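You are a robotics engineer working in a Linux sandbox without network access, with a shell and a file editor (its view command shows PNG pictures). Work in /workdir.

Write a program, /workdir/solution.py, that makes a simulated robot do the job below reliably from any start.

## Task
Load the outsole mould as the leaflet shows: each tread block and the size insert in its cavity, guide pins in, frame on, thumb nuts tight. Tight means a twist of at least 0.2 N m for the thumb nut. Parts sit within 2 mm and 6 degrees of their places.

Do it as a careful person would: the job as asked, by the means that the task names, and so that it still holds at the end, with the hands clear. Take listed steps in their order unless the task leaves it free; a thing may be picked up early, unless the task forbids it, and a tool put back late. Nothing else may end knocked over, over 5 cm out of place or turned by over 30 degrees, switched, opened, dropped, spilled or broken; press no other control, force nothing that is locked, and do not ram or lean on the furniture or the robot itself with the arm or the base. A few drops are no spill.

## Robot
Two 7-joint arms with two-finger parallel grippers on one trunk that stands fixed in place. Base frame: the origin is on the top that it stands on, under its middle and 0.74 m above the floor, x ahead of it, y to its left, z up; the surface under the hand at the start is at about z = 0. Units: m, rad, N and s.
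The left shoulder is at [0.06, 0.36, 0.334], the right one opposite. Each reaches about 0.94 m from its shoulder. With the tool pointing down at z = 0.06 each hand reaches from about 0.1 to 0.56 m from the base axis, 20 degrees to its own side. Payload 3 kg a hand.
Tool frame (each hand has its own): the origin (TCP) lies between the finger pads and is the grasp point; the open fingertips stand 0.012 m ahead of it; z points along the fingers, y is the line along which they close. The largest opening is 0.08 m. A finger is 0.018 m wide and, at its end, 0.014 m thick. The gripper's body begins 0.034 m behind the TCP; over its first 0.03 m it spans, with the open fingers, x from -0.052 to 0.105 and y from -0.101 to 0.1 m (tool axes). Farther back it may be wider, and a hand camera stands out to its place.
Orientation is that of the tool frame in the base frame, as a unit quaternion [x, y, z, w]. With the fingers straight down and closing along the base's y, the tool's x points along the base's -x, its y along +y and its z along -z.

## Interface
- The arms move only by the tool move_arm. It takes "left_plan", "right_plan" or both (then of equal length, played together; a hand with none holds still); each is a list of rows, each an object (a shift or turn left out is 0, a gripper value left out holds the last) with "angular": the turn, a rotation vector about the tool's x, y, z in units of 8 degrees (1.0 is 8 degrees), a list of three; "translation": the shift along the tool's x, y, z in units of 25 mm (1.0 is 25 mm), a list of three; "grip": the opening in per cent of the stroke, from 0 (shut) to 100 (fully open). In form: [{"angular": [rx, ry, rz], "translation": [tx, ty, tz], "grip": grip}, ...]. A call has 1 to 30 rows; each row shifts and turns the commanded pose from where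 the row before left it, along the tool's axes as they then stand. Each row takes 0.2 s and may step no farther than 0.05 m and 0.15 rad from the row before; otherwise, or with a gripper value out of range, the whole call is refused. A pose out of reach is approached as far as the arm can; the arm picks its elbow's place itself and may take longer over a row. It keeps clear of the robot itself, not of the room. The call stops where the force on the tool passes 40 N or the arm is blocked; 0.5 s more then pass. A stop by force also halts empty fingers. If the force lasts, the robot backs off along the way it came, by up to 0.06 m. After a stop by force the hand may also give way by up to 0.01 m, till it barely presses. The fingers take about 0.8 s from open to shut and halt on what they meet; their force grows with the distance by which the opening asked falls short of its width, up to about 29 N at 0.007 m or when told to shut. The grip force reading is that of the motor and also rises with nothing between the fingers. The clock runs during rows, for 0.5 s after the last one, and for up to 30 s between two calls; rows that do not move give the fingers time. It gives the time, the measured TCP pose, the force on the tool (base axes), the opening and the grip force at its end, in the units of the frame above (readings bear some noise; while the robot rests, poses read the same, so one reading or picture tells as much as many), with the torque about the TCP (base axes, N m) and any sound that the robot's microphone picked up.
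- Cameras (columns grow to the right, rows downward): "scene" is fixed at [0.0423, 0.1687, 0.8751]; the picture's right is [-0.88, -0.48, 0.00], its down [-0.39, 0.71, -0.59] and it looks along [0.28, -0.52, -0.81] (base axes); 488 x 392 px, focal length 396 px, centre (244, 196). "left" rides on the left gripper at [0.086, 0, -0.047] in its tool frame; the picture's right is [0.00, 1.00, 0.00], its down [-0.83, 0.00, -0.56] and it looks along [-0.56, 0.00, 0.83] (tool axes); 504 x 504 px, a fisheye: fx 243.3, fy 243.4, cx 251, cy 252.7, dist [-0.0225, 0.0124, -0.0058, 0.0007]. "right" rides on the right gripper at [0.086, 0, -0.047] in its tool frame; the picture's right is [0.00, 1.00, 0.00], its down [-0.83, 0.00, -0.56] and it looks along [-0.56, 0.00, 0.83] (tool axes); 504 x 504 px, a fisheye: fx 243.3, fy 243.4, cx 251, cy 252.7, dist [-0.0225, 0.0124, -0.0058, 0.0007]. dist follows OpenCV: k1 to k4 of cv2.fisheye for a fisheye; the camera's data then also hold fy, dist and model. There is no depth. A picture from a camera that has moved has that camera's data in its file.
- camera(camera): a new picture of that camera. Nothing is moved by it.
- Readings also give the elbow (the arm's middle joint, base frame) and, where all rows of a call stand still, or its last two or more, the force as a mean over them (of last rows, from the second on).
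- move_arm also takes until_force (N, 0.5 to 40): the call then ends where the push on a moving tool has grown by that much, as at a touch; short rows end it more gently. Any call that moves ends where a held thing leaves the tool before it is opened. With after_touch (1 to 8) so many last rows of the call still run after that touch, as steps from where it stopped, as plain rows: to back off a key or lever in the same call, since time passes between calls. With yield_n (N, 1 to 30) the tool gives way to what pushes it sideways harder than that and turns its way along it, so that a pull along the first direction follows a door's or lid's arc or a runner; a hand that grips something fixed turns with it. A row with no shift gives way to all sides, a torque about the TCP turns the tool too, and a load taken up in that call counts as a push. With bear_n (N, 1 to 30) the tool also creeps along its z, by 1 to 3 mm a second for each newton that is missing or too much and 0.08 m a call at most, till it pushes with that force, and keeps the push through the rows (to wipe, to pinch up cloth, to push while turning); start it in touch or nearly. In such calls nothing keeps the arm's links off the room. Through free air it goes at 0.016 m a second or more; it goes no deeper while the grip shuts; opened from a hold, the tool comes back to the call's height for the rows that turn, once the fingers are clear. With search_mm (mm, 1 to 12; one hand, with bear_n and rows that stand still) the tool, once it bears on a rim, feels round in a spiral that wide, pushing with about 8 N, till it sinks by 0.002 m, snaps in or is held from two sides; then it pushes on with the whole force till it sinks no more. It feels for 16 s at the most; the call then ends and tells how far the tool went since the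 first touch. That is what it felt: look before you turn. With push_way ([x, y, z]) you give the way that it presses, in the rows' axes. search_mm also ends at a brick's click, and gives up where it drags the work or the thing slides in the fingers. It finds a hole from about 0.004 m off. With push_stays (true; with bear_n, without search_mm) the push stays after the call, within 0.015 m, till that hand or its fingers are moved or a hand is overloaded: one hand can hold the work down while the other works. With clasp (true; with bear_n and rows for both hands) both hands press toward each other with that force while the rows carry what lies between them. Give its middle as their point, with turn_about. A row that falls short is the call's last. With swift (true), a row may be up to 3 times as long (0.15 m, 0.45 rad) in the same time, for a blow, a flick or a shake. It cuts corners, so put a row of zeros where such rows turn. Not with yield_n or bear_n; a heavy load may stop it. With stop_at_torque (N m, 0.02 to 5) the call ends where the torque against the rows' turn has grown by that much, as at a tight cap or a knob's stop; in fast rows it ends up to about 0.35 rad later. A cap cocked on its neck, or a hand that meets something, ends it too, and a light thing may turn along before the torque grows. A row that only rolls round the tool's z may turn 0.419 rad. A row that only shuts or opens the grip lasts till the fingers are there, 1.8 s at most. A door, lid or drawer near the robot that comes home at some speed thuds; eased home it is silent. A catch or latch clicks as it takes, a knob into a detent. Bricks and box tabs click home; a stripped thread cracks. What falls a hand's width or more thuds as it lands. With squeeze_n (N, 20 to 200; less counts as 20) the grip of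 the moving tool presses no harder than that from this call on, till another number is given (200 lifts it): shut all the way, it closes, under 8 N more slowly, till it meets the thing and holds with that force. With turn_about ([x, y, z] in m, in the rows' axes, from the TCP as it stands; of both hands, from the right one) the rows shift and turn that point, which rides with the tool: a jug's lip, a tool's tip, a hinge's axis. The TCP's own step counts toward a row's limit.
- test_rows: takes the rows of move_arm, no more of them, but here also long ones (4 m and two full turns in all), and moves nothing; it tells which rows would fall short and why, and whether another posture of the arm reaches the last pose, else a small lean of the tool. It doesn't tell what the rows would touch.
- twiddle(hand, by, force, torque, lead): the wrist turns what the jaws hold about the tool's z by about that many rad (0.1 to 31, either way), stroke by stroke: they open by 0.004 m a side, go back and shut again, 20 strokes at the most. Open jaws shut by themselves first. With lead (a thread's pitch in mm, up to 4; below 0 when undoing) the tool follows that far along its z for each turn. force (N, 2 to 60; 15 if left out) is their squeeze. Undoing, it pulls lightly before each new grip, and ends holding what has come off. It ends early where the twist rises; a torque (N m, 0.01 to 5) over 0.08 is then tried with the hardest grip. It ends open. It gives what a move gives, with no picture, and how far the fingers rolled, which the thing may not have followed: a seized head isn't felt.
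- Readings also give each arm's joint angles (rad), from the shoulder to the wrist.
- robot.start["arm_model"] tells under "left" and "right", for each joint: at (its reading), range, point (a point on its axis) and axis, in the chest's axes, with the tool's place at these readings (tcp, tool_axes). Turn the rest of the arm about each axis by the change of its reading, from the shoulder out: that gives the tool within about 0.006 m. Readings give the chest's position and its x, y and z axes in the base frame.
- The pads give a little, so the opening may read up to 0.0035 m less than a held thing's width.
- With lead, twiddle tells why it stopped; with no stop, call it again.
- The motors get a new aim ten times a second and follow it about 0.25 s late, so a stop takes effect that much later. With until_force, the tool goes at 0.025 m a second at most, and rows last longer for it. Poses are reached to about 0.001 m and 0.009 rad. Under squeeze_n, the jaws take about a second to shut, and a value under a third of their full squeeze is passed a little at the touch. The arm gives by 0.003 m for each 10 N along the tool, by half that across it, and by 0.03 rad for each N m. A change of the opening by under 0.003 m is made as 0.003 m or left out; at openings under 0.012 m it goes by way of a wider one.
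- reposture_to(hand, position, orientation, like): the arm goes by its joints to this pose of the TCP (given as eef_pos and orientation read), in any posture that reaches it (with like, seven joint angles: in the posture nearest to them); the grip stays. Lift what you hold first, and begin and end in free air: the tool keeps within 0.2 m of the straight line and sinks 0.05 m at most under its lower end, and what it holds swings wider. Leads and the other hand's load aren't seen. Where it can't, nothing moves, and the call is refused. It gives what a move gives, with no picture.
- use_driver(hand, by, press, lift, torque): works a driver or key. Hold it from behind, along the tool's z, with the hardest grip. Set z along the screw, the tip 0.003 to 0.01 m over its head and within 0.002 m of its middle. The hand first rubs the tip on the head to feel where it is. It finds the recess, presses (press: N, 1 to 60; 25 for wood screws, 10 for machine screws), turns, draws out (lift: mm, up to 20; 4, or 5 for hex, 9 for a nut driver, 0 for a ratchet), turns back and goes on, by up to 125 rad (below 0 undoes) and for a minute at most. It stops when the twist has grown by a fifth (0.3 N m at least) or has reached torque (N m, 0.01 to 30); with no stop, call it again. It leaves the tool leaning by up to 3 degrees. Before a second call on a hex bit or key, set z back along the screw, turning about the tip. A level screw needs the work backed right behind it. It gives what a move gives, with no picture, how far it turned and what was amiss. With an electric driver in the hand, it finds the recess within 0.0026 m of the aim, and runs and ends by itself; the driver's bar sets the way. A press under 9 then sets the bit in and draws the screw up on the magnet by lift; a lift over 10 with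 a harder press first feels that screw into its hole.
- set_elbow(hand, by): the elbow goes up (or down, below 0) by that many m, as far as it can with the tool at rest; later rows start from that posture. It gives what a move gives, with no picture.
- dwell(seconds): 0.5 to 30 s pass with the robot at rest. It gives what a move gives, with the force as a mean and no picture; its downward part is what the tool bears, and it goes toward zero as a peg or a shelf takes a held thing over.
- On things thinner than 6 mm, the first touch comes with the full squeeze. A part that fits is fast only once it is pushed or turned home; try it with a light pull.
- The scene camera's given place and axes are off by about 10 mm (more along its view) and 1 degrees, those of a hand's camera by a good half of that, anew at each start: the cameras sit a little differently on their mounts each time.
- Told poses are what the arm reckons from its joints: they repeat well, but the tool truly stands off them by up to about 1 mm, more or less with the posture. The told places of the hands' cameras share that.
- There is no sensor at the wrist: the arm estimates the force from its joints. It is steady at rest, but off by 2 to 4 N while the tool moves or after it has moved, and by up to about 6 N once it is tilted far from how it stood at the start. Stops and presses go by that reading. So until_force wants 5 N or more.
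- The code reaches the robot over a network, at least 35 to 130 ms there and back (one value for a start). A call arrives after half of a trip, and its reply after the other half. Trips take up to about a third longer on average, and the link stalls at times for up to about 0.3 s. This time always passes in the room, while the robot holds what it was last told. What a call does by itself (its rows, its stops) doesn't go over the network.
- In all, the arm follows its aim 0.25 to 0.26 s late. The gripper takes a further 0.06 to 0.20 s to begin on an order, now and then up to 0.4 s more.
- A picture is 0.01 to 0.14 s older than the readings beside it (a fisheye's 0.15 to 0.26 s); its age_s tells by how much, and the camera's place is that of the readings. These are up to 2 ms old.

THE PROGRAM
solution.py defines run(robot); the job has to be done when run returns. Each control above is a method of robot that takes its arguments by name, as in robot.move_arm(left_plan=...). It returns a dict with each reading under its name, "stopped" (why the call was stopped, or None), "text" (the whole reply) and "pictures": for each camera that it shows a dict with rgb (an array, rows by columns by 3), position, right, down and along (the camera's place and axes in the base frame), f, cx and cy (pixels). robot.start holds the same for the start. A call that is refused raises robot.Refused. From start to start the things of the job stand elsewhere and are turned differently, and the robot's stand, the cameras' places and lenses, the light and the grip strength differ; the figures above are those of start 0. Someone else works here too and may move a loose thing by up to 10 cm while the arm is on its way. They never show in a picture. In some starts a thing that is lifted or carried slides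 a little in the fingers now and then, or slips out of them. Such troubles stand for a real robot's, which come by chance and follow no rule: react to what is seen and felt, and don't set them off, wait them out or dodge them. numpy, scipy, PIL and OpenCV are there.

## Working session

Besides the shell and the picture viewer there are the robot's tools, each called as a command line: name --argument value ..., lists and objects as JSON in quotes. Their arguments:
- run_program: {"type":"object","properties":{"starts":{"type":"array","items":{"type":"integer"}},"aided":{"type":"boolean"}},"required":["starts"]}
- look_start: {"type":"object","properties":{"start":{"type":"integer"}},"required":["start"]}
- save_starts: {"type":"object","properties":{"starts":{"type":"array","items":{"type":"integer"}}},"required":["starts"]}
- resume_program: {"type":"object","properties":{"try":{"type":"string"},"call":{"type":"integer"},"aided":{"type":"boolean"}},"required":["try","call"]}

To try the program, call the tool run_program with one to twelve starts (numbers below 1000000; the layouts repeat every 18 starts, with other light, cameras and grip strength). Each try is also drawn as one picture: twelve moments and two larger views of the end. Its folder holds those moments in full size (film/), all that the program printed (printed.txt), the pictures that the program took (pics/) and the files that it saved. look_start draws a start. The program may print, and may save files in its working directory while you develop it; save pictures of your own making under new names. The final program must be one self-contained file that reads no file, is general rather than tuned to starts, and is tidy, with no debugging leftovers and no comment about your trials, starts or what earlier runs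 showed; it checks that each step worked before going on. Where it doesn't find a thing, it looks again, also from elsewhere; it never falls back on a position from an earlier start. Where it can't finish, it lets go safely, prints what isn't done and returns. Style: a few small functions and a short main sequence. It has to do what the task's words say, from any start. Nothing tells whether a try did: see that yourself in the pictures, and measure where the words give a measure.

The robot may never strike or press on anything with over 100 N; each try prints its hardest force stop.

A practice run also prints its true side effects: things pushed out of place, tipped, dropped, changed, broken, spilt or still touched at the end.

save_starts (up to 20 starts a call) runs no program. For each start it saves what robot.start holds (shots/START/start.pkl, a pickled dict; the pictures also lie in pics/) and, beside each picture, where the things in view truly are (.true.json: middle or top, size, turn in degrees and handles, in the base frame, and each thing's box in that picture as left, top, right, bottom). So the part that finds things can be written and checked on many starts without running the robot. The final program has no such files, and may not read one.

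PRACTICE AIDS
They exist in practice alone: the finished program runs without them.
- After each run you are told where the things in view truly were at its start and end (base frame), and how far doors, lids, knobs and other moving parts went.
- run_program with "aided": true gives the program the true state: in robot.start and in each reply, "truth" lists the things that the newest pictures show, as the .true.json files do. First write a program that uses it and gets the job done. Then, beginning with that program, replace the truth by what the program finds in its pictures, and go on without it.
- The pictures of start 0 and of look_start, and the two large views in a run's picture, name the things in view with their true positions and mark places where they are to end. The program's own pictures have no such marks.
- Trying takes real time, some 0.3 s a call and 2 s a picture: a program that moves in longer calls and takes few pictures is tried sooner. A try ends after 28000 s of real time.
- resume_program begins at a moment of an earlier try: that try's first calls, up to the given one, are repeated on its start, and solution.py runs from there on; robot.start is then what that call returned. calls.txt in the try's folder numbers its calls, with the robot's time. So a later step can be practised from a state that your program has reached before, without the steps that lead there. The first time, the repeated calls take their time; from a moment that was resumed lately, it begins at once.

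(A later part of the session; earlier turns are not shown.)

```bash
cd /workdir && cat src/g_handling.py src/h_moves.py
```

```text
# ---------------------------------------------------------------- planning how to hold and move a part

TILTS = (0, 15, -12, 28, -22, 38, 48)


class Hold(NamedTuple):
    """A way to grip a part: the tool's pose in the part's frame, the width gripped and how poor a way it is."""
    tool: np.ndarray
    width: float
    cost: float


def hand_pose(point, yaw, tilt):
    """The tool at a point, fingers down but for a tilt about the closing line (camera up when above 0)."""
    return shift(*point) @ turn(Z, yaw) @ DOWN @ turn(Y, tilt)


def upright(T):
    return slant(T) < 16


def touching(T, point):
    """The tool turned as at T with the lowest spot of its shut fingertips on a point."""
    tips = apply(T, FINGERTIPS)
    return shift(*point - tips[tips[:, 2] < tips[:, 2].min() + 1.5 * MM].mean(0)) @ T


def hold_on(part, yaw, tilt):
    """A grip from the top."""
    section = part.handle @ turn(Z, yaw)[:2, :2]
    middle, (length, width) = (section.min(0) + section.max(0)) / 2, np.ptp(section, axis=0)
    dip = 5 * MM * np.cos(np.radians(tilt)) + 9 * MM * np.sin(np.radians(abs(tilt)))
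    T = turn(Z, yaw) @ hand_pose((*middle, part.floor + dip), 0, tilt) @ shift(z=-7 * MM)
    return Hold(T, width, 0.3 * (width > length + MM) + 0.6 * (yaw % 90 > 0) + abs(tilt) / 25)


def holds(part, rough=False):
    """The ways to grip a part from its top, best first; rough ones only serve to move it elsewhere."""
    yaws = range(0, 360, 360 if part.round else 15 if rough else 90)
    return sorted((hold_on(part, yaw, tilt) for yaw, tilt in itertools.product(yaws, TILTS)), key=lambda hold: hold.cost)


def alike(part, T):
    """The poses that are as good as T."""
    return [T @ turn(Z, yaw) for yaw in range(0, 360, 20 if part.round and upright(T) else 360)]


class Reach(NamedTuple):
    """A way to a part: its cost, the part's pose, and the tool's pose and the posture where the approach begins."""
    cost: float = np.inf
    at: np.ndarray = None
    hover: np.ndarray = None
    posture: np.ndarray = None
    sweep: float = 0


def cheapest(*ways):
    return min(ways, key=lambda way: way[0])


def reach(cell, arm, part, hold, poses, lift=LIFT):
    """The best way for an arm to hold a part at one of the poses."""
    best = Reach()
    for at in poses:
        T = at @ hold.tool
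        room = cell.clearance(T, hold.width + SPREAD, part)
        if room < 0.5 * MM or not np.isfinite(arm.posture_for([T])[0]):
            continue
        near = shift(z=lift) @ T
        outward = unit(min((T[:3, 3] * [1, 1, 0] - foot for foot in (0, arm.chain.foot, arm.other.chain.foot)), key=np.linalg.norm))
        for extra, hover in ((0, near @ shift(z=-0.05)), (0.3, shift(*0.045 * outward + 0.02 * Z) @ near)):
            cost, q = arm.posture_for([hover, near, T])
            best = cheapest(best, Reach(cost + extra + 0.6 * MM / room, at, hover, q))
            if cost < 1:
                break
    return best


def turning(cell, arm, part, hold):
    """The best way for an arm to hold a nut on its stud with room to turn it to and fro."""
    poses = [cell.mould @ part.place @ turn(Z, -yaw) for yaw in range(0, 720, 15)]
    free = 2 * [cell.clearance(at @ hold.tool, hold.width + SPREAD, part) > 0.5 * MM
                and np.isfinite(arm.posture_for([at @ hold.tool])[0]) for at in poses[:24]]
    best = Reach()
    for steps in (14, 10, 7, 5, 4):
        for first in range(0, 24, 1 + steps // 6):
            if all(free[first:first + steps + 1]) and 4 / steps < best.cost:
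                near = shift(z=LIFT) @ poses[first] @ hold.tool
                stroke = [at @ hold.tool for at in poses[first:first + steps:2] + [poses[first + steps]]]
                cost, q = arm.posture_for([near @ shift(z=-0.05), near] + stroke)
                best = cheapest(best, Reach(cost + 4 / steps, poses[first], near @ shift(z=-0.05), q, 15 * steps))
    return best


def finishes(cell, part):
    """The arms and holds that can set a part in its place, cheapest first: cost, arm, hold, reach."""
    ways = []
    for hold, arm in itertools.product(holds(part), cell.arms):
        if hold.cost < min([way[0] for way in ways], default=np.inf) + (0 if part in cell.nuts else 1):
            goal = cell.mould @ part.place
            end = turning(cell, arm, part, hold) if part in cell.nuts else reach(cell, arm, part, hold, alike(part, goal))
            ways.append((hold.cost + end.cost, arm, hold, end))
    return sorted((way for way in ways if np.isfinite(way[0])), key=lambda way: way[0])


def direct_plan(cell, part, start, ways, limit):
    """The best plan under a cost limit that takes a part from a pose to its place: cost, arm, hold, both reaches."""
    best = (limit,)
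    for cost, arm, hold, end in ways:
        if cost + 0.4 < best[0]:
            begin = reach(cell, arm, part, hold, alike(part, start))
            best = cheapest(best, (cost + begin.cost + 0.2 * (arm is not cell.active), arm, hold, begin, end))
    return best[1:]


def set_down(part, tool):
    """The most upright pose in which a part, held with the tool at a pose in its frame, can be left at the origin."""
    poses = DOWN @ turn(Y, np.arange(-25, 69 if part.colour == "steel" else 56)) @ inv(tool)
    T = poses[poses[:, 2, 2].argmax()]
    if part.colour == "steel" and slant(T) > 4:
        T = poses[abs(poses[:, 2, 2]).argmin()]
    hand = (hand_balls(T @ tool, 0) @ [0, 0, 1, -1]).min()
    return shift(*-apply(T, part.solid.centre) * [1, 1, 0] - min(part.solid.lowest(T), hand - 3.5 * MM) * Z) @ T


def odd_holds(part, at):
    """The ways to grip a part that is not upright; the cheap ones let it be turned far toward upright."""
    axis, points, found = at[:3, 2], apply(at, part.solid.points), []
    for yaw, tilt, rise in itertools.product(range(0, 360, 30), (-25, -22, -15, 0, 15, 30, 45), (0, 4, 8)):
        T = hand_pose(apply(at, part.core), np.degrees(np.arctan2(axis[1], axis[0])) + yaw, tilt) @ shift(z=-3 * MM)
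        tips = (hand_balls(T, 0) @ [0, 0, 1, -1])[:16].min()
        raise_by = max(points[:, 2].min() + 0.6 * MM - tips, 0) + rise * MM
        T = shift(z=raise_by) @ T
        x, y, z = apply(inv(T), points).T
        y = y[(abs(x) < 9 * MM) & (z < 12 * MM)]
        if len(y) and tips + raise_by < apply(at, part.core)[2] - 2 * MM:
            tool = inv(at) @ T @ shift(y=(y.min() + y.max()) / 2)
            gain = (slant(at) - slant(set_down(part, tool))) / min(slant(at), 80)
            skew = abs(np.sin(np.radians(2 * yaw))) * np.hypot(*axis[:2])
            found.append(Hold(tool, np.ptp(y), 3 * (1 - gain) + skew + abs(tilt) / 200 + rise / 6))
    return found


def pickups(cell, part):
    """The arms and holds that can lift a part from where it lies, cheapest first: cost, arm, hold, reach."""
    grips = [(hold, part.pose) for hold in holds(part, True)] if upright(part.pose) else [
        (hold, part.pose @ over) for over in part.turnovers for hold in odd_holds(part, part.pose @ over)]
    ways = []
    for (hold, at), arm in itertools.product(sorted(grips, key=lambda grip: grip[0].cost), cell.arms):
        if hold.cost < min([way[0] for way in ways], default=np.inf) + 0.6:
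            begin = reach(cell, arm, part, hold, alike(part, at))
            ways += [(hold.cost + begin.cost, arm, hold, begin)] * bool(np.isfinite(begin.cost))
    return sorted(ways, key=lambda way: way[0])


def free_spots(cell, part):
    """Places on the table with room round them, those on the part's way to the mould first."""
    spots = apply(cell.mould, np.array([(u, v, 0.01) for u in np.arange(-0.36, 0.37, 0.03) for v in np.arange(-0.15, 0.2, 0.03)]))
    pieces = cell.pieces(part) + NEIGHBOURS.placed(cell.mould) + (FRAME.placed(cell.frame.pose) if cell.frame.pose is not None else [])
    room = np.array([piece_gaps(pieces, np.append(spot, 0)[None]).min() for spot in spots])
    goal = apply(cell.mould, part.place[:3, 3])
    way = np.linalg.norm(spots - part.middle, axis=1) + np.linalg.norm(spots - goal, axis=1) - 4 * room.clip(0, 0.08)
    return [spots[i] * [1, 1, 0] for i in np.argsort(way) if room[i] > 0.045]


def landings(cell, part, arm, hold, limit):
    """The reaches under a cost limit by which an arm can set a held part down on a free spot."""
    lying = set_down(part, hold.tool)
    for spot, yaw in itertools.product(free_spots(cell, part)[:60], range(0, 360, 45)):
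        end = reach(cell, arm, part, hold, [shift(*spot) @ turn(Z, yaw) @ lying])
        if end.cost < limit:
            yield end


def relay_plan(cell, part, ways):
    """A plan that moves a part to a free spot from which one of the ways can take it on: arm, hold, both reaches."""
    starts = pickups(cell, part)[:6]
    for slack, (_, arm, hold, begin) in itertools.product((1.2, 2.5), starts):
        for end in landings(cell, part, arm, hold, slack + 0.5):
            if not ways or not upright(part.pose) or direct_plan(cell, part, end.at, ways, ways[0][0] + slack + 0.2):
                return arm, hold, begin, end
    return ()


def fingertip_holds(cell, arm, part):
    """Good ways to press the shut fingertips on a part, bred from random ones: cost, hold, reach."""
    points = apply(part.pose, part.solid.points) - part.middle
    points = (points - 6 * MM * unit(points * [1, 1, 0]))[points[:, 2] > -MM]

    def rate(x):
        point = part.middle + points[np.linalg.norm(points[:, :2] - x[3:], axis=1).argmin()]
        T = touching(turn(Z, x[0]) @ turn(X, x[1]) @ DOWN @ turn(Y, x[2]), point)
        room, hold = cell.clearance(T, SPREAD, part), Hold(inv(part.pose) @ T, 0, slant(T @ DOWN) / 60)
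        if room < MM or not np.isfinite(arm.posture_for([T])[0]):
            return np.inf, hold, Reach(), x
        begin = reach(cell, arm, part, hold, [part.pose], 0.008)
        return hold.cost + 0.01 / room + min(begin.cost, 9), hold, begin, x

    pool, best = cell.rng.uniform((0, -45, -35, -0.03, -0.03), (360, 45, 65, 0.03, 0.03), (12000, 5)), []
    for spread in (8, 5, 3, 0):
        best = sorted(best + [way for way in map(rate, pool) if np.isfinite(way[0])], key=lambda way: way[0])[:12]
        pool = [way[3] + cell.rng.normal(0, spread, 5) * (1, 1, 1, MM, MM) for way in best for _ in range(50)]
    return [way[:3] for way in best if np.isfinite(way[2].cost)]


def drag_plan(cell, part):
    """A plan that draws a part with the shut fingertips to where there is more room: arm, hold, both reaches."""
    def room(way):
        path = np.linspace(part.middle + way / 4, part.middle + way, 5)
        return min(piece_gaps(cell.pieces(part), np.pad(path, ((0, 0), (0, 1)))).min() / 0.03, 1) ** 3 * min(
            box_gap(path[None, -1:] + 0.1 * Z, np.zeros(1), cell.boxes()[1:] + MAST)[0],
            (np.linalg.norm(cell.feet[:, :3] - path[-1], axis=1) - cell.feet[:, 3]).min() - BODY_MARGIN)

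    ways, best = [(room(way), way) for way in raised(circle(0.06), 0)], (np.inf,)
    for arm in cell.arms:
        for (cost, hold, begin), (space, way) in itertools.product(fingertip_holds(cell, arm, part), ways):
            if space > 0.02 and cost + 0.05 / space + 1 < best[0]:
                end = reach(cell, arm, part, hold, [shift(*way) @ part.pose])
                path = [shift(*way * share) @ part.pose @ hold.tool for share in (0, 0.2, 0.5, 1)]
                strain, q = arm.posture_for([begin.hover] + path)
                best = cheapest(best, (cost + 0.05 / space + end.cost + strain, arm, hold, begin._replace(posture=q), end))
    return best[1:]


# ---------------------------------------------------------------- picking up and setting down

PITCH, THREAD, TIGHT = 1.3 * MM, 8 * MM, 0.3


def confirm(cell, part, at, view):
    """The exact pose of a part that a close view should show at a pose; notes it if it lies otherwise."""
    middle = apply(at, part.solid.centre)
    view = view.behind(cell.pieces(part), middle, 0.04)
    if upright(at) and not part.round:
        share, T, seen = recognise(cell.kin(part.colour), middle + (10 * MM - part.solid.centre[2]) * Z, view)[0]
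    else:
        shifts = np.array([(x, y, 0) for x in range(-5, 6) for y in range(-5, 6)]) * MM
        slack = (3, 3, 0.7, 0.5, 0.5, 0) if upright(at) else (3, 3, 0.7, 3, 3, 6)
        (T, share), seen = settle(part, trace(part.solid, at, [view], shifts)[1], [view], slack), part
    print(f'   confirm {seen.name} {share:.2f}', fmt(inv(at) @ T), truth_of(part, T))  #DBG
    part.lose()
    if share > (0.6 if upright(at) and not part.round else 0.45):
        assign(cell, seen, T)
    if part.pose is None or np.any(np.greater(apart(at, T), (0.004, 6))):
        raise Trouble("it is not where it was seen")
    return T


def grasp(part, arm, hold, at):
    """Lower the open fingers round a part at a pose and shut them on it."""
    T = at @ hold.tool
    part.lose()
    arm.move(shift(z=LIFT) @ T, rest=2, gap=hold.width + SPREAD)
    width = arm.grip(0) if arm.feel(T, step=0.004) < 2.5 * MM else 0
    print(f'   grip {width * 1000:.1f} of {hold.width * 1000:.1f}', fmt(inv(T) @ arm.tool))  #DBG
    if not max(0.5 * hold.width, 4 * MM) < width < hold.width + 4 * MM:
        arm.grip(hold.width + SPREAD)
        arm.shunned.append(T)
        raise Trouble("it is not between the fingers")
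    held = inv(arm.tool) @ at
    held[1, 3] = inv(hold.tool)[1, 3]
    arm.load = Load(part, hold, held)


def take(cell, part, arm, hold, begin):
    """Go to a part, look at it once more and grip it."""
    cell.use(arm)
    arm.approach(begin.posture)
    if arm.gap < hold.width + SPREAD - 2 * MM:
        arm.grip(hold.width + SPREAD)
    at = confirm(cell, part, begin.at, arm.look())
    if cell.clearance(at @ hold.tool, hold.width + SPREAD, part) < -0.5 * MM:
        raise Trouble("the fingers have no room there")
    grasp(part, arm, hold, at)


def set_aside(cell, arm, end):
    """Set the held part down on the table."""
    part, hold, held = arm.load
    arm.approach(end.posture)
    T = end.at @ inv(held)
    arm.move(shift(z=LIFT) @ T, shift(z=0.01) @ T)
    arm.feel(T, beyond=1 * MM)
    arm.grip(hold.width + SPREAD)
    part.pose = level(end.at) if slant(end.at) < 30 else end.at
    if not upright(part.pose):
        part.lose()


def drag(cell, part, arm, hold, begin, end):
    """Press the shut fingertips on a part and draw it over the table."""
    cell.use(arm)
    arm.approach(begin.posture)
    arm.grip(0)
    T = begin.at @ hold.tool
    arm.move(shift(z=0.008) @ T, step=0.005, until_force=TOUCH)
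    height = arm.feel(T, beyond=3 * MM)
    print('   drag', height * 1000, arm.reading('force'))  #DBG
    part.lose(apply(end.at, part.solid.centre))
    arm.move(end.at @ inv(begin.at) @ arm.aim, step=0.005, until_force=20)
    arm.hover = end.hover


def line_up(cell, arm, end):
    """Bring the held part above its place; gives that place as the arm reckons it, by a look at the mould or frame."""
    part, _, held = arm.load
    arm.approach(end.posture)
    view = arm.look()
    solid, T = (FRAME, cell.frame.pose) if cell.frame.done else (MOULD, cell.mould)
    view.screens += part.solid.placed(view.tool @ held) + [
        piece for other in cell.parts if other.done and other is not cell.frame for piece in other.solid.placed(other.pose)]
    seen, share = fit(solid, T, [view], (1.5, 1.5, 1, 0.2, 0.2, 0.5), (3, 2, 1.5))
    print(f'   mould {share:.2f}', fmt(inv(T) @ seen))  #DBG
    return seen @ inv(T) @ end.at if share > 0.4 else end.at


def probes(arm, goal):
    """The tool's poses that put its load at a goal: as it was gripped, then as if it had slid between the pads."""
    T = goal @ inv(arm.load.pose)
    return [shift(*slide * MM * np.cross(T[:3, 1], Z)) @ T for slide in (0, 2.5, -2.5, 5, -5)]


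def height_over(arm, T, point):
    """Press the shut fingertips, turned as at T, on a point; gives how far above it they meet something."""
    T = touching(T, point)
    above = max(arm.aim[2, 3] - T[2, 3], 0.012)
    arm.move(shift(z=T[2, 3] + above - arm.aim[2, 3]) @ arm.aim, shift(z=above) @ T, step=0.02, rest=1)
    arm.grip(0)
    return arm.feel(T, beyond=4 * MM, step=0.003)


def seated(part, arm, goal, tool):
    """Feel whether the top of a part stands as high as it does in its place."""
    height = height_over(arm, tool, apply(goal, part.top * Z))
    print(f'   height {height * 1000:.1f} tilt {slant(tool @ DOWN):.0f}', arm.reading('force'), truth_of(part, goal))  #DBG
    return abs(height) < 2 * MM


def fell_home(cell, part):
    """Feel whether a part that was lost above its place has dropped into it."""
    goal = cell.mould @ part.place
    if part.pose is None and part.last is not None and np.linalg.norm((part.last - goal[:3, 3])[:2]) < 0.03:
        for _, arm, hold, end in finishes(cell, part)[:1]:
            cell.use(arm)
            arm.approach(end.posture)
            if seated(part, arm, end.at, end.at @ hold.tool):
                part.pose, part.done = end.at, True


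def insert(cell, arm, end):
    """Set the held part into its place in the mould; takes it up again if it does not sit."""
    part, hold, _ = arm.load
    goal, depth = line_up(cell, arm, end), PLATE_TOP - part.place[2, 3]
    tries = probes(arm, goal)
    arm.move(shift(z=LIFT) @ tries[0])
    for T in tries:
        arm.move(shift(z=depth + 7 * MM) @ T, step=0.02)
        height = arm.feel(T, beyond=2 * MM)
        print(f'   down {height * 1000:.1f}', fmt(inv(goal) @ arm.tool @ arm.load.pose), arm.reading('force'), truth_of(part, goal))  #DBG
        if height < 0.4 * depth:
            break
        arm.move(shift(z=depth + 7 * MM) @ T)
    else:
        raise Trouble("it does not go in")
    arm.grip(hold.width + SPREAD)
    part.lose(apply(goal, part.solid.centre))
    if not seated(part, arm, goal, T):
        arm.move(shift(z=0.01) @ arm.aim)
        grasp(part, arm, hold, shift(z=max(height, 0)) @ T @ inv(hold.tool))
        raise Trouble("it does not sit in its place")
    part.pose, part.done = end.at, True


def stroke(arm, goal, tool, start, stop, height, **stops):
    """Turn the tool round a stud from one angle to another (degrees, clockwise)."""
    angles = np.linspace(start, stop, int(np.ceil(abs(stop - start) / 15)) + 1)
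    return arm.move(*(shift(z=height) @ goal @ turn(Z, -angle) @ tool for angle in angles), **stops)


def start_thread(arm, goal, sweep):
    """Set the held nut on its stud and turn it till it resists a light pull."""
    tries = probes(arm, goal)
    arm.move(shift(z=LIFT) @ tries[0])
    for T in tries:
        arm.move(shift(z=THREAD + 6 * MM) @ T, step=0.02)
        arm.feel(shift(z=THREAD) @ T, beyond=1.5 * MM)
        print('   down', fmt(inv(goal) @ arm.tool @ arm.load.pose), arm.reading('force'), truth_of(arm.load.part, goal))  #DBG
        stroke(arm, goal, inv(goal) @ T, 0, sweep, THREAD - 1.5 * MM)
        low = arm.tool[2, 3]
        arm.move(shift(z=5.5 * MM) @ arm.aim, step=0.002)
        print('   pull', round((arm.tool[2, 3] - low) * 1000, 1), arm.reading('force'), truth_of(arm.load.part, goal))  #DBG
        if arm.tool[2, 3] - low < 2.5 * MM:
            arm.move(shift(z=-4.5 * MM) @ arm.aim)
            return
        stroke(arm, goal, inv(goal) @ T, sweep, 0, THREAD + 6 * MM)
    raise Trouble("it does not take the thread")


def screw_on(cell, arm, end):
    """Start the held nut on its stud and turn it, stroke by stroke, till the wrist meets the torque twice running."""
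    part, hold, _ = arm.load
    goal = line_up(cell, arm, end)
    start_thread(arm, goal, end.sweep)
    part.pose, part.stuck = end.at, True
    angle, turned, stops = end.sweep, 0, 0
    while True:
        turned += angle
        height = max(THREAD - 1.5 * MM - PITCH * turned / 360, 0)
        arm.grip(hold.width + SPREAD)
        stroke(arm, goal, hold.tool, angle, 0, height)
        if stops >= 2 and angle < 40 or turned > 9 * 360:
            break
        arm.grip(0)
        stops = (stops + 1) * stroke(arm, goal, hold.tool, 0, end.sweep, height, stop_at_torque=TIGHT)
        angle = (30 - heading(inv(goal) @ arm.tool @ inv(hold.tool))) % 360 - 30
        print(f'   stroke {turned:.0f} +{angle:.0f}', stops, round(arm.gap * 1000, 1), arm.reading('force'), arm.reading('ft_torque'), fmt(inv(arm.aim) @ arm.tool))  #DBG
    if stops < 2 or not seated(part, arm, goal, goal @ hold.tool):
        raise Trouble("it does not come tight on the frame")
    part.done = True
```

```bash
cd /workdir && cat src/c_vision.py src/f_search.py
```

```text
# ---------------------------------------------------------------- pictures

NORMALS = circle(1, corners=16)[:8]


class View:
    """One picture, the camera's pose and what stands between the camera and the scene."""

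    def __init__(self, picture, mount=np.eye(4)):
        axes = np.column_stack([picture["right"], picture["down"], picture["along"]])
        self.told = pose(Rotation.from_matrix(axes).as_matrix(), picture["position"])
        self.pose = self.told @ mount
        self.screens = []
        self.rgb = picture["rgb"].astype(np.float32)
        self.light = (self.rgb / 255) ** GAMMA
        self.focal = np.array([picture["f"], picture.get("fy", picture["f"])])
        self.middle = np.array([picture["cx"], picture["cy"]])
        self.dist = picture.get("dist")

    def ridges(self):
        """For each of the NORMALS and each pixel, how plainly an edge runs across that normal there."""
        tone = cv2.GaussianBlur(np.log(self.rgb + 12), (0, 0), 1.0)
        right, down = np.gradient(tone, axis=(1, 0))
        across = np.array([np.sqrt(dot(slope, slope)) for slope in (x * right + y * down for x, y in NORMALS.tolist())])
        return np.sqrt((across - np.roll(across, 4, 0)).clip(0))

    @property
    def eye(self):
        return self.pose[:3, 3]

    def project(self, points):
        c = (points - self.eye) @ self.pose[:3, :3]
        r = np.hypot(c[..., 0], c[..., 1]) + 1e-12
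        a = np.arctan2(r, c[..., 2])
        bent = np.tan(a.clip(0, 1.5)) if self.dist is None else a * np.polyval([*self.dist[::-1], 1], a.clip(0, 1.5) ** 2)
        return self.middle + self.focal * c[..., :2] * (bent / r)[..., None]

    def sample(self, image, pixels):
        pixels = pixels.astype(np.float32)
        return cv2.remap(image, pixels[..., 0], pixels[..., 1], cv2.INTER_CUBIC)

    def shows(self, points):
        """Which points lie in the picture with nothing known in front of them."""
        pixels = self.project(points)
        seen = ((pixels > 6) & (pixels < np.array(self.rgb.shape[1::-1]) - 7)).all(-1)
        if self.dist is not None:
            seen &= np.linalg.norm(pixels - self.middle, axis=-1) < 1.04 * self.focal[0]
        seen[seen] = ~crosses(self.screens, points[seen], self.eye)
        return seen

    def behind(self, pieces, point, radius):
        """The same view, knowing of those of the pieces that may hide something round a point."""
        view = copy.copy(self)
        sight = np.column_stack([np.linspace(point, self.eye, 20), np.linspace(radius, 0.01, 20)])
        view.screens = self.screens + list(itertools.compress(pieces, piece_gaps(pieces, sight) < 0))
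        return view

    def edges(self, solid, T):
        """The solid's visible edge points, their pixels, the edges' normals in the picture and their weights."""
        points, ways, weight = solid.edges(apply(inv(T), self.eye))
        seen = self.shows(apply(T, points))
        points, ways, weight = points[seen], ways[seen], weight[seen]
        pixels = self.project(apply(T, points))
        along = unit(self.project(apply(T, points + ways * 0.1 * MM)) - pixels)
        return points, pixels, along[:, ::-1] * [1, -1], weight

    def without(self, things):
        """The same view with the edges of known things (solids and their poses) taken out of its ridges."""
        view, known = copy.copy(self), np.zeros(self.ridges.shape, np.uint8)
        for solid, T in things:
            _, pixels, normals, _ = self.edges(solid, T)
            known[(abs(normals @ NORMALS.T).argmax(1), *pixels.round().astype(int).T[::-1])] = 1
        view.ridges = self.ridges * (maximum_filter(known, (5, 7, 7), mode="wrap") == 0)
        return view

    def find_edges(self, pixels, normals, reach):
        """How far along each normal the plainest edge lies (px), and its contrast."""
        steps = np.arange(-reach - 1, reach + 1.01, 0.25)
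        line = self.sample(self.light, pixels[:, None] + steps[:, None] * normals[:, None])
        change = np.linalg.norm(line[:, 4:] - line[:, :-4], axis=-1)
        contrast = (change / (np.linalg.norm(line[:, 4:] + line[:, :-4], axis=-1) / 2 + DARK))[:, 1:-1]
        before, at, after, steps = change[:, :-2], change[:, 1:-1], change[:, 2:], steps[3:-3]
        peak = (at >= before) & (at > after)
        best = np.arange(len(at)), (peak * np.sqrt(contrast) * np.exp(-0.5 * (steps / reach) ** 2)).argmax(1)
        fine = 0.125 * (before - after)[best] / np.minimum((before - 2 * at + after)[best], -1e-9)
        return steps[best[1]] + fine.clip(-0.2, 0.2), (contrast * peak)[best]

    def meet(self, solid, T, lag, reach):
        """The solid's edge points, the picture's edges next to them, their normals, weights and sureness."""
        points, pixels, normals, weight = self.edges(solid, T)
        offset, contrast = self.find_edges(pixels + lag, normals, reach) if len(points) else np.zeros((2, 0))
        return points, pixels + lag + offset[:, None] * normals, normals, weight, (contrast / FAINT - 0.5).clip(0, 1)


def fit(solid, T, views, slack, reaches=(4, 2.5, 1.5), about=np.eye(4)):
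    """Move a solid till its edges meet those in the views; slack (mm, degrees) is its freedom in the frame `about`.

    Several views may disagree by a pixel or so. Gives the pose and the share of the edges that were met."""
    slack = np.append(np.multiply(slack, np.repeat([MM, np.pi / 180], 3)), [0.4 * (len(views) > 1)] * 2 * len(views))
    free, x, share = np.flatnonzero(slack), np.zeros(len(slack)), 0.0

    def moved(x):
        return T @ about @ nudge(x[:6]) @ inv(about)

    def misses(x):
        now = moved(x)
        return np.concatenate([dot(view.project(apply(now, points)) + lag - found, normals)
                               for view, lag, (points, found, normals, *_) in zip(views, x[6:].reshape(-1, 2), met)])

    for reach in reaches:
        met = [view.meet(solid, moved(x), lag, reach) for view, lag in zip(views, x[6:].reshape(-1, 2))]
        weights, sure = (np.concatenate([m[i] for m in met]) for i in (3, 4))
        if len(weights) < 12:
            return T, 0.0
        J = np.column_stack([(misses(x + 1e-6 * e) - misses(x)) / 1e-6 for e in np.eye(len(x))[free]])
        for _ in range(3):
            miss = misses(x)
            w = weights * sure / (1 + (miss / (0.25 * reach)) ** 2) ** 2
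            H = J.T @ (J * w[:, None]) + np.diag(slack[free] ** -2.0)
            x[free] -= np.linalg.solve(H, J.T @ (w * miss) + x[free] / slack[free] ** 2)
        share = np.average(sure * np.exp(-0.5 * (misses(x) / 0.6) ** 2), weights=weights)
    return moved(x), share


def rectify(view, image, point, half, size):
    """An image of the view laid on a level square round a point (rows along y), which of it shows, and its points."""
    steps = np.arange(-half, half + 1e-9, size)
    grid = point + np.stack([*np.meshgrid(steps, steps), np.zeros((len(steps),) * 2)], -1)
    return view.sample(image, view.project(grid)), view.shows(grid), grid


def patches(view, point, half):
    """The colours and middles of the part-sized patches round a point, on the level of that point."""
    size = 1.5 * MM
    flat, seen, grid = rectify(view, view.rgb, point, half + 0.04, size)
    red, green, blue = cv2.medianBlur(np.log(flat.clip(0) + 12), 5).transpose(2, 0, 1)
    darker = cv2.morphologyEx(red, cv2.MORPH_BLACKHAT, np.ones((35, 35)))
    warm, yellow = red - green, green - blue
    plain = (abs(warm) < 0.2) & (abs(yellow) < 0.25)
    masks = {"brass": (yellow > 0.42) & (abs(warm - 0.17) < 0.22), "orange": (yellow > 0.35) & (warm > 0.45),
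             "black": plain & (darker > 0.85), "grey": plain & (darker > 0.22) & (darker < 0.9)}
    found = []
    for colour, mask in masks.items():
        mask = cv2.morphologyEx((mask & seen).astype(np.uint8), cv2.MORPH_CLOSE, np.ones((3, 3)))
        if colour == "brass":
            mask = binary_fill_holes(mask).astype(np.uint8)
        depth = cv2.GaussianBlur(cv2.distanceTransform(mask, cv2.DIST_L2, 5), (0, 0), 1.5) * size
        peaks = (depth == cv2.dilate(depth, np.ones((15, 15)))) & (depth < 24 * MM)
        peaks &= depth > (5.5 if colour == "brass" else 8) * MM
        points, weights = grid[depth > 3 * MM], depth[depth > 3 * MM]
        for peak in grid[peaks]:
            for _ in range(3):
                near = np.linalg.norm(points - peak, axis=-1) < 0.024
                peak = np.average(points[near], 0, weights[near])
            if abs(peak - point).max() < half:
                found.append((colour, peak))
    return found


def oddities(views, point, half):
    """The points round a point at which the views agree in showing ridges, plainest first."""
    size, scores, grids = 2 * MM, [], []
    for height in np.arange(5, 40, 5) * MM:
        maps = []
        for view in views:
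            flat, seen, grid = rectify(view, (view.ridges.max(0) - 0.22).clip(0, 0.2), np.append(point[:2], height), half, size)
            maps.append(np.where(seen, cv2.GaussianBlur(flat * seen, (0, 0), 4.5), np.inf))
        least, second = np.sort(maps, 0)[:2]
        scores.append(np.where(np.isfinite(second), np.sqrt(abs(least * second)), 0))
        grids.append(grid)
    scores = np.array(scores)
    peaks = (scores == maximum_filter(scores, 13)) & (scores > 0.008)
    return np.array(grids)[peaks][np.argsort(-scores[peaks])]


def trace(solid, T, views, shifts):
    """How well a solid's edges lie on those in the views after the best of the shifts, and its pose then."""
    scores, total = np.zeros(len(shifts)), 12.0
    for view in views:
        _, pixels, normals, weight = view.edges(solid, T)
        lags = view.project(T[:3, 3] + shifts) - view.project(T[:3, 3])
        columns, rows = (pixels + lags[:, None] + 0.5).astype(int).transpose(2, 0, 1)
        places = np.ravel_multi_index((abs(normals @ NORMALS.T).argmax(1), rows, columns), view.ridges.shape, "clip")
        scores += view.ridges.take(places) @ weight
        total += weight.sum()
    return scores.max() / total, shift(*shifts[scores.argmax()]) @ T


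def settle(part, T, views, slack=(3, 3, 0.7, 0.5, 0.5, 6), **options):
    """Fit a part with its freedom given in level axes through its middle."""
    return fit(part.solid, T, views, slack, about=inv(T) @ shift(*apply(T, part.solid.centre)), **options)


def best_fits(guesses, views, slack):
    guesses = sorted(guesses, key=lambda guess: -guess[0])[:8]
    return sorted(((*settle(part, T, views, slack)[::-1], part) for _, T, part in guesses), key=lambda f: -f[0])


def recognise(parts, point, view):
    """The upright parts that best explain the patch at a point, best first: share of the edges met, pose, part."""
    shifts = np.array([(x, y, 0) for x in range(-6, 7, 2) for y in range(-6, 7, 2)]) * MM
    return best_fits([(*trace(part.solid, shift(*point - 10 * MM * Z) @ turn(Z, yaw), [view], shifts), part)
                      for part in parts for yaw in range(0, 360, 360 if part.round else 12)], [view], (3, 3, 0.7, 0.5, 0.5, 6))


def puzzle_out(parts, point, views):
    """Like recognise, for parts that lie anyhow with their middles near a point; needs views from several sides."""
    shifts = np.array(list(itertools.product((-4, -2, 0, 2, 4), repeat=3))) * MM
    leans = [turn(Z, yaw) @ turn(Y, lean) for lean in range(0, 181, 18)
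             for yaw in np.linspace(0, 360, int(20 * np.sin(np.radians(lean))) + 1, endpoint=False)]
    return best_fits([(*trace(part.solid, shift(*point) @ lean @ turn(Z, yaw) @ shift(*-part.solid.centre), views, shifts), part)
                      for part in parts for lean in leans for yaw in range(0, 360, 360 if part.round else 20)],
                     views, (3, 3, 3, 10, 10, 10))


def meeting_point(views, points):
    """Where the views' lines of sight through the points come nearest to each other."""
    across = [np.eye(3) - np.outer(way, way) for way in (unit(p - view.eye) for view, p in zip(views, points))]
    return np.linalg.solve(sum(across) + 0.002 * np.eye(3), sum(A @ p for A, p in zip(across, points)) + 0.002 * points[0])


# ---------------------------------------------------------------- finding the parts

def sightings(cell, views):
    """Patches that may be loose parts, each as the nearest view shows it: colour, point, view."""
    found, kept = [], []
    for view in views:
        found += [(*patch, view) for patch in patches(view, np.append(view.eye[:2], 10 * MM), 0.85 * view.eye[2])]
    fixed = LEAFLET.placed(cell.leaflet) + NEIGHBOURS.placed(cell.mould) + FITTINGS.placed(cell.mould)[2:4]
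    for colour, point, view in sorted(found, key=lambda f: np.linalg.norm(f[1] - f[2].eye)):
        hiding = fixed + (MOULD.placed(cell.mould) if colour in ("grey", "black") else [])
        if (cell.in_workplace(point) and not crosses(hiding, point[None], view.eye)[0]
                and all(colour != other[0] or np.linalg.norm(point - other[1]) > 0.015 for other in kept)):
            kept.append((colour, point, view))
    return kept


def explained(cell, colour, point, view):
    """Whether the line of sight through a point meets a known part of that colour."""
    return any(np.linalg.norm(np.cross(unit(point - view.eye), part.middle - point)) < 0.016
               for part in cell.parts if part.colour == colour and part.pose is not None)


def assign(cell, part, T):
    """Note a part's pose; what was thought to lie there is somewhere else."""
    lowest = part.solid.lowest(T)
    part.pose = shift(z=-lowest) @ T if lowest < 2.5 * MM else T
    for other in cell.kin(part.colour):
        if other is not part and other.pose is not None and np.linalg.norm(other.middle - part.middle) < 0.014:
            other.pose = None


def notice(cell, views):
    """Note the blocks that stand plainly in the views; gives the other patches, likeliest first."""
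    tried = []
    for colour, point, view in sightings(cell, views):
        if cell.kin(colour) and not explained(cell, colour, point, view):
            tried.append((*recognise(cell.kin(colour), point, view)[0], (colour, point, view)))
    noted, puzzles = set(), []
    for share, T, part, sighting in sorted(tried, key=lambda t: -t[0]):
        if share > 0.7 and not part.round and part not in noted:
            assign(cell, part, T)
            noted.add(part)
            print(f'   noticed {part.name} {share:.2f}', (apply(inv(cell.mould), part.middle) * 1000).round())  #DBG
        else:
            puzzles.append(sighting)
    return puzzles


def other_side(cell, point, distance, views):
    """A view of a point from a side that none of the views was taken from."""
    yaws = [yaw for yaw in range(0, 360, 20) if all(abs((yaw - heading(view.tool)) % 360 - 180) > 75 for view in views)]
    return cell.peek(point, distance, None, yaws, (0, 12), 36) if yaws else None


def identify(cell, parts, points, views):
    """Note which of the parts lies at one of the points, if the views show one."""
    fits = [puzzle_out(parts, point, [view.behind(cell.pieces(), point, 0.03) for view in views])[0] for point in points]
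    for share, T, part in fits:  #DBG
        print(f'   examined {part.name} {share:.2f} slant {slant(T):.0f}', (apply(inv(cell.mould) @ T, part.solid.centre) * 1000).round(1), len(views), truth_of(part, T))  #DBG
    share, T, part = max(fits, key=lambda f: f[0], default=(0, None, None))
    if share > 0.45:
        assign(cell, part, T)


def examine(cell, colour, point, view):
    """Look closely at a patch from several sides and note the part that it is."""
    if crosses(MOULD.placed(cell.mould), point[None], view.eye)[0]:
        point = point + (view.eye - point) * 0.018 / (view.eye[2] - point[2])
    views, points = [], []
    for _ in range(3):
        view = other_side(cell, point, 0.16, views)
        near = view and sorted((p for c, p in patches(view, point, 0.03) if c == colour), key=lambda p: np.linalg.norm(p - point))
        if not near:
            break
        views.append(view)
        points.append(near[0])
        point = meeting_point(views, points)
    if views:
        identify(cell, [part for part in cell.kin(colour) if part.pose is None], [point], views)


def clear_up(cell, puzzles, wanted):
    for colour, point, view in puzzles:
        if any(part.colour == colour and part.pose is None for part in wanted) and not explained(cell, colour, point, view):
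            examine(cell, colour, point, view)


def glance(cell, part, point):
    """Look for a part round a point by its colour."""
    view = cell.peek(point * [1, 1, 0], 0.25) if part not in cell.pins else None
    if view:
        clear_up(cell, notice(cell, [view]), [part])


def hunt(cell, part, point):
    """Look for a part round a point by the edges that nothing known explains."""
    views = []
    for _ in range(3):
        views += filter(None, [other_side(cell, point * [1, 1, 0], 0.22, views)])
    if len(views) < 2:
        return
    if part is cell.frame:
        T, share = max((spot_frame(views[i:] + views[:i]) for i in range(2)), key=lambda f: f[1])
        print('   frame', round(share, 2), fmt(inv(cell.mould) @ T), truth_of(part, T))  #DBG
        part.pose = T if share > 0.5 else None
        return
    known = [(MOULD, cell.mould), (MOULD, shift(z=-6 * MM) @ cell.mould), (FITTINGS, cell.mould)]
    known += [(other.solid, other.pose) for other in cell.parts if other.pose is not None]
    known += [(FRAME, shift(z=-8 * MM) @ cell.frame.pose)] if cell.frame.pose is not None else []
    for view in views:
        view.screens += LEAFLET.placed(cell.leaflet) + NEIGHBOURS.placed(cell.mould)
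    views = [view.without(known) for view in views]
    points = [p for p in oddities(views, point, 0.12) if cell.in_workplace(p)]
    identify(cell, [part], points[:4], views)


def find(cell, part):
    """Make sure of where a part is: look round where it was last, then all over the table."""
    lookouts = [apply(cell.mould, np.array([u, v, 0])) for u, v in LOOKOUTS]
    for points in ([part.last] * (part.last is not None), lookouts):
        for search, point in itertools.product([hunt] if part is cell.frame else [glance, hunt], points):
            if part.pose is None:
                search(cell, part, point)
    if part.pose is None:
        part.stuck, part.last = part.last is None, None
        raise Trouble("it is not to be seen")


def survey(cell):
    """Find everything on the table."""
    views = [view for view in (cell.peek(apply(cell.mould, np.array([u, v, 0])), 0.28) for u, v in LOOKOUTS) if view]
    cell.leaflet = max((fit(LEAFLET, cell.mould @ shift(u, 0.352), views, (8, 8, 0, 0, 0, 2), (6, 4, 2.5, 1.5))
                        for u in np.arange(-0.1, 0.101, 0.01)), key=lambda f: f[1])[0]
    T, share = spot_frame([min(views, key=lambda view: np.linalg.norm(view.eye - apply(cell.mould, 0.16 * Y)))])
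    print('frame', round(share, 2), as_six(inv(cell.mould) @ T) * 1000, 'leaflet', as_six(inv(cell.mould) @ cell.leaflet) * 1000)  #DBG
    cell.frame.pose = T if share > 0.5 else None
    for pin, stand in zip(cell.pins, PIN_STANDS):
        pin.pose = cell.mould @ shift(*np.multiply(stand, MM))
    clear_up(cell, notice(cell, views), cell.fillings + cell.nuts)
    for part in cell.parts:
        with contextlib.suppress(Trouble):
            find(cell, part)
        part.stuck = False
```

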